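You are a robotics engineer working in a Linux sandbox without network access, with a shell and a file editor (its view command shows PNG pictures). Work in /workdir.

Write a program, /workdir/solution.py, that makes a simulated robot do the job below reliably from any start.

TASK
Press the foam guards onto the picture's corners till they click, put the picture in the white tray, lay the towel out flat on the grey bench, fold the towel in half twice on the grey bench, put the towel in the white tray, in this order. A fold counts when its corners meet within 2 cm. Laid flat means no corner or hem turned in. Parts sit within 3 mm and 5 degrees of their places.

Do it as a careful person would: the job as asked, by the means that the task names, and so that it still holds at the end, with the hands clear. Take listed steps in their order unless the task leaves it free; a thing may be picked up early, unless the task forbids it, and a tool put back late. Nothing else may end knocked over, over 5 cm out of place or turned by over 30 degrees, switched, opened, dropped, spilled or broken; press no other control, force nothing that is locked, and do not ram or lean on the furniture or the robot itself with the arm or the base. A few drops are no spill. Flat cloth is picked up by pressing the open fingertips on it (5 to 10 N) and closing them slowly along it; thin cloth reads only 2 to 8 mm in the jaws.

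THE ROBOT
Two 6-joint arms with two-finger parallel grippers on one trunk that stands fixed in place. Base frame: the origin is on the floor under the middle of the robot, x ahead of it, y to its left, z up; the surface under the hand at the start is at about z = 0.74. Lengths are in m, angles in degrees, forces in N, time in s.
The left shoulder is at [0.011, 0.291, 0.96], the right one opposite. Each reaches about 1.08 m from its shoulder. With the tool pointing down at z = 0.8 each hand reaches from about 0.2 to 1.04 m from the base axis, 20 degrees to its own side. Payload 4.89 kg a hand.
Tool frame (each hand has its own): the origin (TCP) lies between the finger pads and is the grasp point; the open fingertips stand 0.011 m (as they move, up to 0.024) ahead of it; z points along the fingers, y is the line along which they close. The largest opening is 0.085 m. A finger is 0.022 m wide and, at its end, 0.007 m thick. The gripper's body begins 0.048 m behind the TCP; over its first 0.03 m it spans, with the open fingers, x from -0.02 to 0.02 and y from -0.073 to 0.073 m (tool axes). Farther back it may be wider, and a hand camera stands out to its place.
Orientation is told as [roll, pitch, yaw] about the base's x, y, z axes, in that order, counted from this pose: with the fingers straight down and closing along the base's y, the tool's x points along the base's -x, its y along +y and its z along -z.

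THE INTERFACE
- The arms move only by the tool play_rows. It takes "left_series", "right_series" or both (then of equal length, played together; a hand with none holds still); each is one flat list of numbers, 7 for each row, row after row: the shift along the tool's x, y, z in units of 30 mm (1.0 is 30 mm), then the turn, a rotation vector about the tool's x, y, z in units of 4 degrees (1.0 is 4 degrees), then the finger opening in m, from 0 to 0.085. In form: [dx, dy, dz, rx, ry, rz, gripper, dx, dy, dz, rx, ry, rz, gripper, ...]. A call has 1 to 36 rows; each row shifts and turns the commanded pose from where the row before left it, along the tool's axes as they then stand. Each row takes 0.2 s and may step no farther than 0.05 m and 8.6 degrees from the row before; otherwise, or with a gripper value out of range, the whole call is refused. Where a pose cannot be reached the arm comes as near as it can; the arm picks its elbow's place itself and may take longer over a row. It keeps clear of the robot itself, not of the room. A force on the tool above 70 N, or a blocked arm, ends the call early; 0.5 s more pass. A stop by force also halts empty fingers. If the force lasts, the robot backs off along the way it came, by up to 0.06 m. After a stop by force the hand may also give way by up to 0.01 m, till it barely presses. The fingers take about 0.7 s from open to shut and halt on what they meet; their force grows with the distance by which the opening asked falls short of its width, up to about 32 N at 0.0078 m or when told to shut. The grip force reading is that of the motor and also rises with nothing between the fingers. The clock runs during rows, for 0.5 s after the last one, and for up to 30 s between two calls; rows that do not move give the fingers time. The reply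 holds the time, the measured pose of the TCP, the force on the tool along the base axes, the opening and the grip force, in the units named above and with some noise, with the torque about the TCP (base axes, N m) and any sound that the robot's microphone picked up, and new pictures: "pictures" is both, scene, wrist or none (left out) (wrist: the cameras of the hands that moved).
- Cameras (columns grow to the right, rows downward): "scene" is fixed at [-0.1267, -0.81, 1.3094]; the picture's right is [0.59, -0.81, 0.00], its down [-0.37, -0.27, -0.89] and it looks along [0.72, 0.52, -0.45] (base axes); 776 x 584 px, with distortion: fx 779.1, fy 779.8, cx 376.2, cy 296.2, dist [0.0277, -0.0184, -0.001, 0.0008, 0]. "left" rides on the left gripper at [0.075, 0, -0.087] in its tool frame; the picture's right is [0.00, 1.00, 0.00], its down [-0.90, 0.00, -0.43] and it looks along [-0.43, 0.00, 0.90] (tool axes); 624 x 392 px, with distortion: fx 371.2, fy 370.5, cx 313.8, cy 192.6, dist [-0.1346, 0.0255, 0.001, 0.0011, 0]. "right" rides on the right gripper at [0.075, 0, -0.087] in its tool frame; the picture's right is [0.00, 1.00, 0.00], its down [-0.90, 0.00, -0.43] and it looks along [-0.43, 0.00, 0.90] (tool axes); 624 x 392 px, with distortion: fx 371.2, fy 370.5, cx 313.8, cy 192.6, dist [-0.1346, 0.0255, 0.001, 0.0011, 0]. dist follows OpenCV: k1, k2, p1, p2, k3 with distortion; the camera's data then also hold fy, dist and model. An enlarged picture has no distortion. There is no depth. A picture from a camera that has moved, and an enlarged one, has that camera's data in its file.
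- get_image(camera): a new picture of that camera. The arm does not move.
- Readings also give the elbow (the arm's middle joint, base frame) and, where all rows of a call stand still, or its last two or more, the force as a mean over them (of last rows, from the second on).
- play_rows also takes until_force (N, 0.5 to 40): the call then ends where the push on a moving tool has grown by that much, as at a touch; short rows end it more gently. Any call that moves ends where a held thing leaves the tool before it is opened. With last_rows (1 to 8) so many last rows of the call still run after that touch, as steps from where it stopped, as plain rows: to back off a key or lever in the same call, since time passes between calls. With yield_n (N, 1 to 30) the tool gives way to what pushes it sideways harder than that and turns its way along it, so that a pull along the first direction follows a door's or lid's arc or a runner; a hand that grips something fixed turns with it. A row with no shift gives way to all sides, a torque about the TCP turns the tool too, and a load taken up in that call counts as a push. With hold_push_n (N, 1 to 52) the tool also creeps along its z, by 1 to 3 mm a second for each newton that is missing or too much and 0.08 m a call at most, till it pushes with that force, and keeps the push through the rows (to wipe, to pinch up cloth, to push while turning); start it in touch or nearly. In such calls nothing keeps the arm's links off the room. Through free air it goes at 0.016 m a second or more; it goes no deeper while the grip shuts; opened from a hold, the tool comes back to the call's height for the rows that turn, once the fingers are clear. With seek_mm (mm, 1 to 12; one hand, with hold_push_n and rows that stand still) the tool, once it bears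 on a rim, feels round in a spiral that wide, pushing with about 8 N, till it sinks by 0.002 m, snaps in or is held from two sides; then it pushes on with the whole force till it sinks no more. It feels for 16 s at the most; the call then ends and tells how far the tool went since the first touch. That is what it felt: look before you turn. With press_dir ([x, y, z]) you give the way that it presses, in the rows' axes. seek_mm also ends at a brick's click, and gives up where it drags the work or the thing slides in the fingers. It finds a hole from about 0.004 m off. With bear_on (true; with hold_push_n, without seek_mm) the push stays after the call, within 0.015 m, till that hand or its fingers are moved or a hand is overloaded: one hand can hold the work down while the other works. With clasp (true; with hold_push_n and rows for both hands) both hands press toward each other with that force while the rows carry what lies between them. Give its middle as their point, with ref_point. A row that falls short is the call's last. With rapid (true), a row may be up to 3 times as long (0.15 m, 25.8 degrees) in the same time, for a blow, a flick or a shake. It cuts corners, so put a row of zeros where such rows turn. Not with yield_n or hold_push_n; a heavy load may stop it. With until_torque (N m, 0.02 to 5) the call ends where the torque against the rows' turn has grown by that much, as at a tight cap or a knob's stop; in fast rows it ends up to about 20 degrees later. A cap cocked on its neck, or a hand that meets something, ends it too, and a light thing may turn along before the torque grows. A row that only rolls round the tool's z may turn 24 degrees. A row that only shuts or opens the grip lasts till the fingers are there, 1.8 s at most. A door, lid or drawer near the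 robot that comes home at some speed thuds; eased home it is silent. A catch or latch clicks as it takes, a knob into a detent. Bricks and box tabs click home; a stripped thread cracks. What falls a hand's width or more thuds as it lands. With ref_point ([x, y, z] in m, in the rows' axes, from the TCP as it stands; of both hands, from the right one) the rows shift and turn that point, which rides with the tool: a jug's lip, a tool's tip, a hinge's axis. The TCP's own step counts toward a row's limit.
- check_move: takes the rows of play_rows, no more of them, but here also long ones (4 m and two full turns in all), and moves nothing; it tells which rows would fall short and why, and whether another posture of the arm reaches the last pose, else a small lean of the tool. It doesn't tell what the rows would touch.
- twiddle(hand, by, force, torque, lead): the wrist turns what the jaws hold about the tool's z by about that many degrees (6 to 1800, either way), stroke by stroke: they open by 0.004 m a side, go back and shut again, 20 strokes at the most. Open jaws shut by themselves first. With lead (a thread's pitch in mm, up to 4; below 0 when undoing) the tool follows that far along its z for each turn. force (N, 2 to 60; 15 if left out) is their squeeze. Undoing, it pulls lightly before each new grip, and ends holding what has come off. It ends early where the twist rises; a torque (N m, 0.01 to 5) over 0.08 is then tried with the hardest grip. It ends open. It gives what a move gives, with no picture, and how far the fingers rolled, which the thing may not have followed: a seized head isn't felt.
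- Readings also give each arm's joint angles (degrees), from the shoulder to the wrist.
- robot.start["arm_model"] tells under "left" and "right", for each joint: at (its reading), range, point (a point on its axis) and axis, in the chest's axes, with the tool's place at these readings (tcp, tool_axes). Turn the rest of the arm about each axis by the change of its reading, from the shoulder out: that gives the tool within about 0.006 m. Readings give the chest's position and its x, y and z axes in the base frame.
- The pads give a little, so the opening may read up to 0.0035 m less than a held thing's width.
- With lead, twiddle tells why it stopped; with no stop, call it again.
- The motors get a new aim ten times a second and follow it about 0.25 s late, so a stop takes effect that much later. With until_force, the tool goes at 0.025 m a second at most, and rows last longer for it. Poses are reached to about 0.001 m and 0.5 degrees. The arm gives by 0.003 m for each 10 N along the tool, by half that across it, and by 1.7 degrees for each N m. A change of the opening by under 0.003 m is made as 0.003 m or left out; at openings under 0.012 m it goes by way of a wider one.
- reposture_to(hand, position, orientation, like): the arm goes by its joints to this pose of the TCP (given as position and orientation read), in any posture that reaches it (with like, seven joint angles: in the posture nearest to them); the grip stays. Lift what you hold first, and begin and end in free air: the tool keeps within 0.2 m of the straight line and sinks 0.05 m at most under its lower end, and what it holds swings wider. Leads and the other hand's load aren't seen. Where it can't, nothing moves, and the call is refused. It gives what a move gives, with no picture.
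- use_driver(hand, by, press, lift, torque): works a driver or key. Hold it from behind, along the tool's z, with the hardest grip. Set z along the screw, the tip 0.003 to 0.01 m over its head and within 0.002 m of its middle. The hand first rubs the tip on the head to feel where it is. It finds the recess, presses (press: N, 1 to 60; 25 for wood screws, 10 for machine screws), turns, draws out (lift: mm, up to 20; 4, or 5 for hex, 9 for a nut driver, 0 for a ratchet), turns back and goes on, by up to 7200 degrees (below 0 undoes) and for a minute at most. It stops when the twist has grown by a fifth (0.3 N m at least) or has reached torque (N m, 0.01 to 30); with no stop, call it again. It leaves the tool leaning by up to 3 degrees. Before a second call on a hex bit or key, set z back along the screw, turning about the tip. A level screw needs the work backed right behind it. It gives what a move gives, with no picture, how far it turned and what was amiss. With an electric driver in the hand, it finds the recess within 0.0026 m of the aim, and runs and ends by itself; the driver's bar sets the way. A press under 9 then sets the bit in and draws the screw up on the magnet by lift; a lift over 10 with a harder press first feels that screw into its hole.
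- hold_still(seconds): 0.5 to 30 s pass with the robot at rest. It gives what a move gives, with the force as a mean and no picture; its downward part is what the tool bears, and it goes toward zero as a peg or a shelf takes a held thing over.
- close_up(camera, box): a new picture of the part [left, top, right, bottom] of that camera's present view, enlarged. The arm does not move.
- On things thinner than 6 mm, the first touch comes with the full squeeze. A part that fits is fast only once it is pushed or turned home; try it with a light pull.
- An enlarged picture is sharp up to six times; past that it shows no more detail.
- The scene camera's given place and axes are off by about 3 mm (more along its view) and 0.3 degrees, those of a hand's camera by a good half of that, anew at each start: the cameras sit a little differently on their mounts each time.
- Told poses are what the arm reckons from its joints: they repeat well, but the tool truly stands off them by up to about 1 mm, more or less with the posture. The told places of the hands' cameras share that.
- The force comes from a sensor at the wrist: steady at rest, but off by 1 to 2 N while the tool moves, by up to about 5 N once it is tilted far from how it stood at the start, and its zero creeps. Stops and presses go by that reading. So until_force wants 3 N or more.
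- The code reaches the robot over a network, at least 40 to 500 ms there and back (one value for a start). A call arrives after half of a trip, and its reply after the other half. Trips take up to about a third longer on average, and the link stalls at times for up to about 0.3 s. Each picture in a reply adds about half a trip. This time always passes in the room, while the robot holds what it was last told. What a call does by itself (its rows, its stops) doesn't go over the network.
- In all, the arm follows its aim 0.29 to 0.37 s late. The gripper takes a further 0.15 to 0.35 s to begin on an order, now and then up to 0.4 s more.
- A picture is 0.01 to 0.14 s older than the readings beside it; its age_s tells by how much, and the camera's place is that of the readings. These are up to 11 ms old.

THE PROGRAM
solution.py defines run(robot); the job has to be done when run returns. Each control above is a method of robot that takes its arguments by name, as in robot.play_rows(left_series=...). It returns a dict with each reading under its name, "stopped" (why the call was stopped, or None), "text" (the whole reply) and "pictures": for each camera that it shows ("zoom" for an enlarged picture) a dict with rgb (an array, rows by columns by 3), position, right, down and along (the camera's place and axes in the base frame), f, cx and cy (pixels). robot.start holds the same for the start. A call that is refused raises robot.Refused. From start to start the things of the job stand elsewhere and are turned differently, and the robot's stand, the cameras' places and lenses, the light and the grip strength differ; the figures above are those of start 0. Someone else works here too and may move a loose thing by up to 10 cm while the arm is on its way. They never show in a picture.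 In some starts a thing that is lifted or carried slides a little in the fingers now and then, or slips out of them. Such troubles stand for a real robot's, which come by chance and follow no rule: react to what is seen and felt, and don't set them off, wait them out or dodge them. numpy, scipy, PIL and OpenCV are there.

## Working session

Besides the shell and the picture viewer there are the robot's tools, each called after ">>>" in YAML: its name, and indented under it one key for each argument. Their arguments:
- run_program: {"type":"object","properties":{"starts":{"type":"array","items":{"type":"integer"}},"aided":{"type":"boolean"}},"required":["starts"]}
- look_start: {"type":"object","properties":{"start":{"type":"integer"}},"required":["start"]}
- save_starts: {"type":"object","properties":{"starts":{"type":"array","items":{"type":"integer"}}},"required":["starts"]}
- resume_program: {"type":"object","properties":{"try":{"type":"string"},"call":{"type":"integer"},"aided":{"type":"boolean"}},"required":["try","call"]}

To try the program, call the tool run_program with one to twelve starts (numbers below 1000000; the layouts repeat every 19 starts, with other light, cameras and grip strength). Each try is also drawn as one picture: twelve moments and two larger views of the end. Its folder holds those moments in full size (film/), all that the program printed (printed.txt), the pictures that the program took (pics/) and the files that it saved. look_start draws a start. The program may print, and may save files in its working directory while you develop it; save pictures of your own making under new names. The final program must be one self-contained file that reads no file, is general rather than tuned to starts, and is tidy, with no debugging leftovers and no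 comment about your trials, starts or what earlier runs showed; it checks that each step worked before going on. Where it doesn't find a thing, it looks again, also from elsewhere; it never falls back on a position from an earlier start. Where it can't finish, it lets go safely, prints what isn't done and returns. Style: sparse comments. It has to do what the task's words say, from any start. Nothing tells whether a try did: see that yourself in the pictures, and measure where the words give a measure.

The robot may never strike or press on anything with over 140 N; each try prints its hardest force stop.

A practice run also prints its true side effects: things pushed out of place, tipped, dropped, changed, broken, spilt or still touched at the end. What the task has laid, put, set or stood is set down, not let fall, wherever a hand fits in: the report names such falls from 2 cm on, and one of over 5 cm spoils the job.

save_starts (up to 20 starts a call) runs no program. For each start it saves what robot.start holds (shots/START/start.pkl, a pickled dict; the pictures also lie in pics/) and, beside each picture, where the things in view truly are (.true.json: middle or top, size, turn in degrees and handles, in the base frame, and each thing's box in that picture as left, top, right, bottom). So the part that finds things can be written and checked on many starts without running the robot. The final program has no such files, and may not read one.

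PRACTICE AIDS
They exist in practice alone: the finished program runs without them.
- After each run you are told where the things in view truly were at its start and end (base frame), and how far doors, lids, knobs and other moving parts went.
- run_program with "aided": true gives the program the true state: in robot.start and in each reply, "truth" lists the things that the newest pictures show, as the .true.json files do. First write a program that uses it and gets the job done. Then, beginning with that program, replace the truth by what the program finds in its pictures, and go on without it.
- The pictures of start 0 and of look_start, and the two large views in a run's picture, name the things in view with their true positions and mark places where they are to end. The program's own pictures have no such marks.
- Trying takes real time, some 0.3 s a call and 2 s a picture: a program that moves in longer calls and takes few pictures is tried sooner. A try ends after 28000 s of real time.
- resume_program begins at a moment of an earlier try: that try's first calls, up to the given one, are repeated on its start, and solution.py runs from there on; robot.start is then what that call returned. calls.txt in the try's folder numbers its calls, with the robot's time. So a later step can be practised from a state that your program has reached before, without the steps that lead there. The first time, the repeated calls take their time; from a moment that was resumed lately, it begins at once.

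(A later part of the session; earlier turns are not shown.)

>>> run_program:
  starts: [3014,3015,3016,3017,3018,3019,3020,3021,3022,3023,3024,3025]

```text
start 3014: the program ran to its end; ended at 1972 s after 593 calls; force stops 0; side effects: none; picture: runs/116_start3014/film.png
truly, at the start (base frame, m): corner guard middle [0.459, 0.083, 0.763], turned -92.0 degrees; corner guard middle [0.535, 0.08, 0.763], turned -92.0 degrees; corner guard middle [0.456, -0.017, 0.763], turned -92.0 degrees; corner guard middle [0.532, -0.02, 0.763], turned -92.0 degrees; picture middle [0.661, 0.027, 0.764], turned -92.0 degrees; white tray top [0.453, -0.557, 0.744], turned -85.0 degrees; towel middle [0.501, -0.225, 0.76], its own corners [[0.439, -0.261, 0.743], [0.547, -0.334, 0.743], [0.541, -0.101, 0.744], [0.355, -0.209, 0.745]], 31% lying open; grey bench top [0.67, -0.32, 0.74], turned -90.0 degrees; picture board middle [0.583, 0.029, 0.749], turned -92.0 degrees; white tray middle [0.453, -0.557, 0.767], turned -85.0 degrees
truly, at the end (base frame, m): corner guard middle [0.542, -0.533, 0.763], turned -175.0 degrees; corner guard middle [0.55, -0.626, 0.763], turned 95.0 degrees; corner guard middle [0.417, -0.638, 0.763], turned 6.0 degrees; picture middle [0.479, -0.586, 0.754], turned -175.0 degrees; white tray top [0.453, -0.557, 0.744], turned -85.0 degrees; towel middle [0.436, -0.553, 0.774], its own corners [[0.339, -0.488, 0.754], [0.335, -0.492, 0.76], [0.335, -0.51, 0.769], [0.34, -0.493, 0.747]], 23% lying open; grey bench top [0.67, -0.32, 0.74], turned -90.0 degrees; white tray middle [0.453, -0.557, 0.767], turned -85.0 degrees

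start 3015: the program ran to its end; ended at 536 s after 168 calls; force stops 0; side effects: none; picture: runs/116_start3015/film.png
truly, at the start (base frame, m): corner guard middle [0.661, -0.162, 0.763], turned 41.0 degrees; corner guard middle [0.611, -0.104, 0.763], turned 40.0 degrees; corner guard middle [0.737, -0.097, 0.763], turned 40.0 degrees; corner guard middle [0.688, -0.039, 0.763], turned 40.0 degrees; picture middle [0.566, 0.025, 0.764], turned 40.0 degrees; white tray top [0.476, -0.569, 0.744], turned -107.0 degrees; towel middle [0.45, -0.219, 0.762], its own corners [[0.413, -0.249, 0.743], [0.517, -0.3, 0.743], [0.439, -0.072, 0.744], [0.314, -0.239, 0.743]], 27% lying open; grey bench top [0.67, -0.32, 0.74], turned -90.0 degrees; white tray middle [0.476, -0.569, 0.767], turned -107.0 degrees; picture board middle [0.617, -0.034, 0.749], turned 40.0 degrees
truly, at the end (base frame, m): corner guard middle [0.569, -0.577, 0.763], turned 162.0 degrees; corner guard middle [0.541, -0.666, 0.763], turned 73.0 degrees; corner guard middle [0.414, -0.627, 0.763], turned -17.0 degrees; picture middle [0.492, -0.602, 0.754], turned 163.0 degrees; white tray top [0.477, -0.567, 0.744], turned -107.0 degrees; towel middle [0.461, -0.552, 0.773], its own corners [[0.409, -0.455, 0.753], [0.4, -0.459, 0.752], [0.398, -0.459, 0.747], [0.393, -0.463, 0.765]], 23% lying open; grey bench top [0.67, -0.32, 0.74], turned -90.0 degrees; white tray middle [0.477, -0.567, 0.767], turned -107.0 degrees

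start 3016: the program ran to its end; ended at 630 s after 205 calls; force stops 0; side effects: none; picture: runs/116_start3016/film.png
truly, at the start (base frame, m): corner guard middle [0.509, 0.252, 0.763], turned -81.0 degrees; corner guard middle [0.584, 0.263, 0.763], turned -81.0 degrees; corner guard middle [0.525, 0.153, 0.763], turned -81.0 degrees; corner guard middle [0.6, 0.165, 0.763], turned -81.0 degrees; picture middle [0.718, 0.234, 0.764], turned -81.0 degrees; white tray top [0.473, -0.414, 0.744], turned -62.0 degrees; towel middle [0.461, -0.009, 0.761], its own corners [[0.4, -0.034, 0.743], [0.51, -0.11, 0.743], [0.515, 0.109, 0.776], [0.309, 0.013, 0.744]], 30% lying open; grey bench top [0.67, -0.12, 0.74], turned -90.0 degrees; picture board middle [0.641, 0.222, 0.749], turned -81.0 degrees; white tray middle [0.473, -0.414, 0.767], turned -62.0 degrees
truly, at the end (base frame, m): corner guard middle [0.545, -0.355, 0.763], turned -152.0 degrees; corner guard middle [0.589, -0.438, 0.763], turned 118.0 degrees; corner guard middle [0.472, -0.501, 0.763], turned 28.0 degrees; picture middle [0.508, -0.428, 0.754], turned -152.0 degrees; towel middle [0.452, -0.414, 0.776], its own corners [[0.352, -0.378, 0.747], [0.351, -0.389, 0.766], [0.351, -0.378, 0.762], [0.35, -0.378, 0.752]], 23% lying open; grey bench top [0.67, -0.12, 0.74], turned -90.0 degrees; white tray middle [0.473, -0.414, 0.767], turned -62.0 degrees; orange t-shirt middle [0.671, -0.721, 0.772], its own corners (two of the hem, then the upper outer ends) [[0.586, -0.735, 0.742], [0.663, -0.717, 0.741], [0.719, -0.819, 0.741], [0.614, -0.647, 0.741]], the middle of its top edge [0.761, -0.749, 0.742], 20% lying open

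start 3017: the program ran to its end; ended at 770 s after 262 calls; force stops 0; side effects: none; picture: runs/116_start3017/film.png
truly, at the start (base frame, m): corner guard middle [0.329, -0.026, 0.763], turned 3.0 degrees; corner guard middle [0.325, 0.05, 0.763], turned 3.0 degrees; corner guard middle [0.425, 0.056, 0.763], turned 1.0 degrees; picture middle [0.368, 0.18, 0.764], turned 3.0 degrees; towel middle [0.417, -0.109, 0.764], its own corners [[0.39, -0.147, 0.743], [0.498, -0.19, 0.743], [0.403, 0.028, 0.757], [0.276, -0.16, 0.745]], 29% lying open; grey bench top [0.62, -0.17, 0.74], turned -90.0 degrees; picture board middle [0.372, 0.102, 0.749], turned 3.0 degrees; white tray middle [0.398, -0.476, 0.767], turned -92.0 degrees
truly, at the end (base frame, m): corner guard middle [0.354, -0.55, 0.763], turned -3.0 degrees; corner guard middle [0.487, -0.556, 0.763], turned 87.0 degrees; corner guard middle [0.492, -0.462, 0.763], turned 177.0 degrees; picture middle [0.423, -0.506, 0.754], turned -3.0 degrees; white tray top [0.399, -0.476, 0.744], turned -92.0 degrees; towel middle [0.38, -0.468, 0.773], its own corners [[0.31, -0.392, 0.747], [0.29, -0.409, 0.769], [0.297, -0.393, 0.756], [0.308, -0.389, 0.752]], 22% lying open; grey bench top [0.62, -0.17, 0.74], turned -90.0 degrees; white tray middle [0.399, -0.476, 0.767], turned -92.0 degrees; orange t-shirt middle [0.621, -0.771, 0.772], its own corners (two of the hem, then the upper outer ends) [[0.536, -0.785, 0.742], [0.613, -0.767, 0.741], [0.669, -0.869, 0.741], [0.564, -0.697, 0.741]], the middle of its top edge [0.711, -0.799, 0.742], 20% lying open

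start 3018: the program ran to its end; ended at 760 s after 247 calls; force stops 0; side effects: none; picture: runs/116_start3018/film.png
truly, at the start (base frame, m): corner guard middle [0.379, -0.089, 0.763], turned -4.0 degrees; corner guard middle [0.384, -0.013, 0.763], turned -4.0 degrees; corner guard middle [0.479, -0.095, 0.763], turned -4.0 degrees; corner guard middle [0.484, -0.02, 0.763], turned -4.0 degrees; picture middle [0.442, 0.111, 0.764], turned -4.0 degrees; white tray top [0.478, -0.543, 0.744], turned -68.0 degrees; towel middle [0.503, -0.222, 0.76], its own corners [[0.477, -0.264, 0.743], [0.588, -0.299, 0.744], [0.503, -0.093, 0.783], [0.355, -0.272, 0.743]], 30% lying open; grey bench top [0.67, -0.27, 0.74], turned -90.0 degrees; picture board middle [0.437, 0.033, 0.749], turned -4.0 degrees; white tray middle [0.478, -0.543, 0.767], turned -68.0 degrees
truly, at the end (base frame, m): corner guard middle [0.552, -0.493, 0.763], turned -157.0 degrees; corner guard middle [0.588, -0.58, 0.763], turned 111.0 degrees; corner guard middle [0.464, -0.631, 0.763], turned 23.0 degrees; picture middle [0.508, -0.562, 0.754], turned -158.0 degrees; towel middle [0.463, -0.54, 0.776], its own corners [[0.355, -0.516, 0.772], [0.357, -0.509, 0.747], [0.359, -0.508, 0.753], [0.357, -0.502, 0.756]], 22% lying open; grey bench top [0.67, -0.27, 0.74], turned -90.0 degrees; white tray middle [0.477, -0.543, 0.767], turned -68.0 degrees

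start 3019: the program ran to its end; ended at 617 s after 171 calls; force stops 0; side effects: none; picture: runs/116_start3019/film.png
truly, at the start (base frame, m): corner guard middle [0.446, 0.277, 0.763], turned -109.0 degrees; corner guard middle [0.518, 0.252, 0.763], turned -109.0 degrees; corner guard middle [0.414, 0.183, 0.763], turned -109.0 degrees; corner guard middle [0.485, 0.158, 0.763], turned -109.0 degrees; picture middle [0.623, 0.164, 0.764], turned -109.0 degrees; white tray top [0.389, -0.459, 0.744], turned -99.0 degrees; towel middle [0.481, -0.1, 0.762], its own corners [[0.441, -0.124, 0.743], [0.53, -0.2, 0.743], [0.506, 0.046, 0.744], [0.349, -0.087, 0.743]], 27% lying open; grey bench top [0.62, -0.17, 0.74], turned -90.0 degrees; picture board middle [0.549, 0.189, 0.749], turned -109.0 degrees; white tray middle [0.389, -0.459, 0.767], turned -99.0 degrees
truly, at the end (base frame, m): corner guard middle [0.485, -0.455, 0.763], turned 171.0 degrees; corner guard middle [0.47, -0.547, 0.763], turned 81.0 degrees; corner guard middle [0.338, -0.526, 0.763], turned -9.0 degrees; picture middle [0.412, -0.491, 0.754], turned 171.0 degrees; white tray top [0.391, -0.459, 0.744], turned -99.0 degrees; towel middle [0.379, -0.45, 0.775], its own corners [[0.314, -0.357, 0.765], [0.314, -0.362, 0.755], [0.306, -0.362, 0.747], [0.312, -0.363, 0.774]], 22% lying open; grey bench top [0.62, -0.17, 0.74], turned -90.0 degrees; white tray middle [0.391, -0.459, 0.767], turned -99.0 degrees; orange t-shirt middle [0.621, -0.77, 0.772], its own corners (two of the hem, then the upper outer ends) [[0.536, -0.785, 0.742], [0.613, -0.767, 0.741], [0.669, -0.869, 0.741], [0.564, -0.696, 0.741]], the middle of its top edge [0.711, -0.798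, 0.742], 20% lying open

start 3020: the program ran to its end; ended at 1325 s after 383 calls; force stops 0; side effects: none; picture: runs/116_start3020/film.png
truly, at the start (base frame, m): corner guard middle [0.636, 0.098, 0.763], turned 104.0 degrees; corner guard middle [0.562, 0.081, 0.763], turned 104.0 degrees; corner guard middle [0.612, 0.196, 0.763], turned 104.0 degrees; corner guard middle [0.538, 0.178, 0.763], turned 104.0 degrees; picture middle [0.426, 0.099, 0.764], turned 104.0 degrees; towel middle [0.421, -0.141, 0.761], its own corners [[0.386, -0.165, 0.743], [0.475, -0.241, 0.743], [0.456, -0.01, 0.743], [0.281, -0.102, 0.743]], 26% lying open; grey bench top [0.67, -0.22, 0.74], turned -90.0 degrees; picture board middle [0.502, 0.117, 0.749], turned 104.0 degrees; white tray middle [0.473, -0.54, 0.767], turned -87.0 degrees
truly, at the end (base frame, m): corner guard middle [0.431, -0.619, 0.763], turned 2.0 degrees; corner guard middle [0.565, -0.614, 0.763], turned 92.0 degrees; corner guard middle [0.561, -0.52, 0.763], turned -178.0 degrees; picture middle [0.496, -0.57, 0.754], turned 2.0 degrees; towel middle [0.458, -0.534, 0.777], its own corners [[0.378, -0.471, 0.747], [0.369, -0.466, 0.774], [0.371, -0.459, 0.768], [0.372, -0.465, 0.758]], 23% lying open; grey bench top [0.67, -0.22, 0.74], turned -90.0 degrees; white tray middle [0.473, -0.541, 0.767], turned -87.0 degrees

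start 3021: the program ran to its end; ended at 525 s after 170 calls; force stops 0; side effects: none; picture: runs/116_start3021/film.png
truly, at the start (base frame, m): corner guard middle [0.6, 0.221, 0.763], turned -164.0 degrees; corner guard middle [0.622, 0.148, 0.763], turned -164.0 degrees; corner guard middle [0.504, 0.193, 0.763], turned -164.0 degrees; corner guard middle [0.526, 0.12, 0.763], turned -164.0 degrees; picture middle [0.61, 0.011, 0.764], turned -164.0 degrees; white tray top [0.565, -0.541, 0.744], turned -94.0 degrees; towel middle [0.634, -0.219, 0.759], its own corners [[0.586, -0.234, 0.743], [0.639, -0.337, 0.743], [0.727, -0.087, 0.744], [0.532, -0.11, 0.743]], 31% lying open; grey bench top [0.77, -0.22, 0.74], turned -90.0 degrees; white tray middle [0.565, -0.541, 0.767], turned -94.0 degrees; picture board middle [0.588, 0.086, 0.749], turned -164.0 degrees
truly, at the end (base frame, m): corner guard middle [0.657, -0.53, 0.763], turned 177.0 degrees; corner guard middle [0.652, -0.623, 0.763], turned 87.0 degrees; corner guard middle [0.519, -0.616, 0.763], turned -3.0 degrees; picture middle [0.588, -0.573, 0.754], turned 177.0 degrees; towel middle [0.547, -0.531, 0.775], its own corners [[0.476, -0.448, 0.754], [0.478, -0.453, 0.75], [0.471, -0.456, 0.747], [0.466, -0.462, 0.763]], 22% lying open; grey bench top [0.77, -0.22, 0.74], turned -90.0 degrees; white tray middle [0.566, -0.54, 0.767], turned -93.0 degrees

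start 3022: the program ran to its end; ended at 546 s after 167 calls; force stops 0; side effects: none; picture: runs/116_start3022/film.png
truly, at the start (base frame, m): corner guard middle [0.479, 0.187, 0.763], turned -125.0 degrees; corner guard middle [0.542, 0.143, 0.763], turned -125.0 degrees; corner guard middle [0.422, 0.105, 0.763], turned -125.0 degrees; corner guard middle [0.484, 0.061, 0.763], turned -125.0 degrees; picture middle [0.618, 0.029, 0.764], turned -125.0 degrees; white tray top [0.524, -0.553, 0.744], turned -101.0 degrees; towel middle [0.505, -0.153, 0.761], its own corners [[0.462, -0.181, 0.743], [0.546, -0.265, 0.744], [0.542, -0.044, 0.766], [0.358, -0.145, 0.745]], 30% lying open; grey bench top [0.72, -0.22, 0.74], turned -90.0 degrees; picture board middle [0.554, 0.074, 0.749], turned -125.0 degrees; white tray middle [0.524, -0.553, 0.767], turned -101.0 degrees
truly, at the end (base frame, m): corner guard middle [0.615, -0.551, 0.763], turned 170.0 degrees; corner guard middle [0.598, -0.643, 0.763], turned 80.0 degrees; corner guard middle [0.467, -0.619, 0.763], turned -10.0 degrees; picture middle [0.541, -0.585, 0.754], turned 170.0 degrees; towel middle [0.504, -0.541, 0.773], its own corners [[0.435, -0.448, 0.759], [0.434, -0.453, 0.752], [0.43, -0.455, 0.747], [0.424, -0.462, 0.768]], 24% lying open; grey bench top [0.72, -0.22, 0.74], turned -90.0 degrees; white tray middle [0.525, -0.552, 0.767], turned -100.0 degrees

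start 3023: the program ran to its end; ended at 476 s after 148 calls; force stops 0; side effects: none; picture: runs/116_start3023/film.png
truly, at the start (base frame, m): corner guard middle [0.655, 0.18, 0.763], turned 177.0 degrees; corner guard middle [0.651, 0.104, 0.763], turned 177.0 degrees; corner guard middle [0.555, 0.184, 0.763], turned 177.0 degrees; corner guard middle [0.551, 0.108, 0.763], turned 177.0 degrees; picture middle [0.595, -0.022, 0.764], turned 177.0 degrees; towel middle [0.43, -0.212, 0.763], its own corners [[0.392, -0.238, 0.743], [0.492, -0.301, 0.743], [0.443, -0.077, 0.743], [0.293, -0.238, 0.743]], 25% lying open; grey bench top [0.67, -0.27, 0.74], turned -90.0 degrees; picture board middle [0.599, 0.056, 0.749], turned 177.0 degrees; white tray middle [0.458, -0.547, 0.767], turned -91.0 degrees
truly, at the end (base frame, m): corner guard middle [0.551, -0.533, 0.763], turned 178.0 degrees; corner guard middle [0.548, -0.626, 0.763], turned 88.0 degrees; corner guard middle [0.414, -0.622, 0.763], turned -2.0 degrees; picture middle [0.482, -0.577, 0.754], turned 178.0 degrees; white tray top [0.458, -0.547, 0.744], turned -91.0 degrees; towel middle [0.44, -0.543, 0.774], its own corners [[0.358, -0.464, 0.759], [0.362, -0.467, 0.753], [0.358, -0.467, 0.747], [0.352, -0.474, 0.766]], 23% lying open; grey bench top [0.67, -0.27, 0.74], turned -90.0 degrees; white tray middle [0.458, -0.547, 0.767], turned -91.0 degrees

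start 3024: the program ran to its end; ended at 1250 s after 383 calls; force stops 0; side effects: none; picture: runs/116_start3024/film.png
truly, at the start (base frame, m): corner guard middle [0.686, -0.038, 0.763], turned 10.0 degrees; corner guard middle [0.673, 0.037, 0.763], turned 10.0 degrees; corner guard middle [0.784, -0.021, 0.763], turned 10.0 degrees; corner guard middle [0.772, 0.054, 0.763], turned 10.0 degrees; picture middle [0.701, 0.171, 0.764], turned 10.0 degrees; white tray top [0.612, -0.447, 0.744], turned -73.0 degrees; towel middle [0.555, -0.164, 0.762], its own corners [[0.523, -0.2, 0.743], [0.628, -0.254, 0.743], [0.55, -0.016, 0.744], [0.426, -0.171, 0.743]], 27% lying open; grey bench top [0.82, -0.17, 0.74], turned -90.0 degrees; white tray middle [0.612, -0.447, 0.767], turned -73.0 degrees; picture board middle [0.714, 0.094, 0.749], turned 10.0 degrees
truly, at the end (base frame, m): corner guard middle [0.695, -0.406, 0.763], turned -164.0 degrees; corner guard middle [0.721, -0.495, 0.763], turned 106.0 degrees; corner guard middle [0.593, -0.533, 0.763], turned 16.0 degrees; picture middle [0.644, -0.469, 0.754], turned -164.0 degrees; towel middle [0.594, -0.44, 0.775], its own corners [[0.499, -0.386, 0.757], [0.495, -0.396, 0.748], [0.505, -0.394, 0.747], [0.492, -0.403, 0.766]], 23% lying open; grey bench top [0.82, -0.17, 0.74], turned -90.0 degrees; white tray middle [0.612, -0.447, 0.767], turned -73.0 degrees

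start 3025: the program ran to its end; ended at 488 s after 161 calls; force stops 0; side effects: none; picture: runs/116_start3025/film.png
truly, at the start (base frame, m): corner guard middle [0.615, 0.127, 0.763], turned 158.0 degrees; corner guard middle [0.587, 0.057, 0.763], turned 158.0 degrees; corner guard middle [0.522, 0.165, 0.763], turned 158.0 degrees; corner guard middle [0.494, 0.094, 0.763], turned 158.0 degrees; picture middle [0.493, -0.043, 0.764], turned 158.0 degrees; white tray top [0.463, -0.509, 0.744], turned -82.0 degrees; towel middle [0.474, -0.196, 0.767], its own corners [[0.445, -0.234, 0.743], [0.557, -0.266, 0.743], [0.457, -0.049, 0.764], [0.359, -0.257, 0.743]], 26% lying open; grey bench top [0.67, -0.27, 0.74], turned -90.0 degrees; white tray middle [0.463, -0.509, 0.767], turned -82.0 degrees; picture board middle [0.522, 0.029, 0.749], turned 158.0 degrees
truly, at the end (base frame, m): corner guard middle [0.425, -0.594, 0.763], turned 7.0 degrees; corner guard middle [0.558, -0.577, 0.763], turned 97.0 degrees; corner guard middle [0.546, -0.485, 0.763], turned -173.0 degrees; picture middle [0.486, -0.539, 0.754], turned 7.0 degrees; white tray top [0.463, -0.509, 0.744], turned -82.0 degrees; towel middle [0.443, -0.511, 0.775], its own corners [[0.353, -0.443, 0.762], [0.348, -0.453, 0.754], [0.348, -0.452, 0.747], [0.347, -0.457, 0.774]], 23% lying open; grey bench top [0.67, -0.27, 0.74], turned -90.0 degrees; white tray middle [0.463, -0.509, 0.767], turned -82.0 degrees
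```

```bash
cd /workdir; cp solution.py /tmp/final_116.py; cat > /tmp/e2.py <<'E'
import numpy as np, itertools
D={3014:([[0.542,-0.533],[0.55,-0.626],[0.417,-0.638]],[0.479,-0.586,-175],[[0.339,-0.488],[0.335,-0.492],[0.335,-0.51],[0.34,-0.493]]),
3015:([[0.569,-0.577],[0.541,-0.666],[0.414,-0.627]],[0.492,-0.602,163],[[0.409,-0.455],[0.4,-0.459],[0.398,-0.459],[0.393,-0.463]]),
3016:([[0.545,-0.355],[0.589,-0.438],[0.472,-0.501]],[0.508,-0.428,-152],[[0.352,-0.378],[0.351,-0.389],[0.351,-0.378],[0.35,-0.378]]),
3017:([[0.354,-0.55],[0.487,-0.556],[0.492,-0.462]],[0.423,-0.506,-3],[[0.31,-0.392],[0.29,-0.409],[0.297,-0.393],[0.308,-0.389]]),
3018:([[0.552,-0.493],[0.588,-0.58],[0.464,-0.631]],[0.508,-0.562,-158],[[0.355,-0.516],[0.357,-0.509],[0.359,-0.508],[0.357,-0.502]]),
3019:([[0.485,-0.455],[0.47,-0.547],[0.338,-0.526]],[0.412,-0.491,171],[[0.314,-0.357],[0.314,-0.362],[0.306,-0.362],[0.312,-0.363]]),
3020:([[0.431,-0.619],[0.565,-0.614],[0.561,-0.52]],[0.496,-0.57,2],[[0.378,-0.471],[0.369,-0.466],[0.371,-0.459],[0.372,-0.465]]),
3021:([[0.657,-0.53],[0.652,-0.623],[0.519,-0.616]],[0.588,-0.573,177],[[0.476,-0.448],[0.478,-0.453],[0.471,-0.456],[0.466,-0.462]]),
3022:([[0.615,-0.551],[0.598,-0.643],[0.467,-0.619]],[0.541,-0.585,170],[[0.435,-0.448],[0.434,-0.453],[0.43,-0.455],[0.424,-0.462]]),
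3023:([[0.551,-0.533],[0.548,-0.626],[0.414,-0.622]],[0.482,-0.577,178],[[0.358,-0.464],[0.362,-0.467],[0.358,-0.467],[0.352,-0.474]]),
3024:([[0.695,-0.406],[0.721,-0.495],[0.593,-0.533]],[0.644,-0.469,-164],[[0.499,-0.386],[0.495,-0.396],[0.505,-0.394],[0.492,-0.403]]),
3025:([[0.425,-0.594],[0.558,-0.577],[0.546,-0.485]],[0.486,-0.539,7],[[0.353,-0.443],[0.348,-0.453],[0.348,-0.452],[0.347,-0.457]])}
for s,(G,P,C) in D.items():
    a=np.radians(P[2]); R=np.array([[np.cos(a),np.sin(a)],[-np.sin(a),np.cos(a)]])
    e=[np.hypot(*(np.abs(R@(np.array(g[:2])-P[:2]))-(0.0665,0.0465)))*1000 for g in G]
    print(s,'guards mm',np.round(e,1),'spread %.1f'%(1000*max(np.hypot(*np.subtract(p,q)) for p,q in itertools.combinations(C,2))))
E
python3 /tmp/e2.py; wc -c runs/116_*/printed.txt
```

```text
3014 guards mm [1.2 0.9 0.2] spread 22.4
3015 guards mm [0.2 1.  0.8] spread 17.9
3016 guards mm [0.7 0.5 1.1] spread 11.0
3017 guards mm [1.1 0.1 1.1] spread 26.9
3018 guards mm [1.  0.9 1. ] spread 14.1
3019 guards mm [0.5 0.5 1.2] spread 9.4
3020 guards mm [0.3 0.9 1.2] spread 13.9
3021 guards mm [0.2 0.1 0.2] spread 17.2
3022 guards mm [0.5 0.8 0.5] spread 17.8
3023 guards mm [0.9 1.2 0.9] spread 12.2
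3024 guards mm [0.1 0.5 1. ] spread 18.4
3025 guards mm [1.  0.3 0.4] spread 15.2
0 runs/116_start3014/printed.txt
0 runs/116_start3015/printed.txt
0 runs/116_start3016/printed.txt
0 runs/116_start3017/printed.txt
0 runs/116_start3018/printed.txt
0 runs/116_start3019/printed.txt
0 runs/116_start3020/printed.txt
0 runs/116_start3021/printed.txt
0 runs/116_start3022/printed.txt
0 runs/116_start3023/printed.txt
0 runs/116_start3024/printed.txt
0 runs/116_start3025/printed.txt
0 total
```

```bash
cd /workdir; cp /tmp/final_085.py solution.py; cp /tmp/soft_085.py dev/soft.py; for s in 1007 1012 1018; do cmp solution.py runs/085_start$s/solution.py && echo same as 085_$s; done; python3 -c "import ast;t=ast.parse(open('solution.py').read());print([n.name for n in t.body if isinstance(n,ast.FunctionDef)][-1])"; grep -nE "^import|^from|open\(|truth|#D|pickle" solution.py; python3 /tmp/e.py
```

```text
same as 085_1007
same as 085_1012
same as 085_1018
run
1:import itertools
2:import math
3:from collections import namedtuple
5:import cv2
6:import numpy as np
7:from scipy.ndimage import distance_transform_edt, gaussian_filter1d, map_coordinates, minimum_filter1d
8:from scipy.spatial.transform import Rotation as Rot
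1007 guards mm [1.3 0.1 0.5] spread 16
1008 guards mm [0.5 0.8 0.5] spread 7
1009 guards mm [1.  0.5 0.8] spread 14
1010 guards mm [0.1 0.8 0.1] spread 11
1011 guards mm [1.  0.3 0.8] spread 12
1012 guards mm [0.5 0.9 0.5] spread 6
1013 guards mm [0.7 0.7 0.7] spread 10
1014 guards mm [0.7 0.7 0.5] spread 11
1015 guards mm [1.  0.8 0.8] spread 13
1016 guards mm [1.3 0.1 0.6] spread 13
1017 guards mm [0.7 1.3 0.9] spread 16
1018 guards mm [0.9 0.8 0.2] spread 8
```

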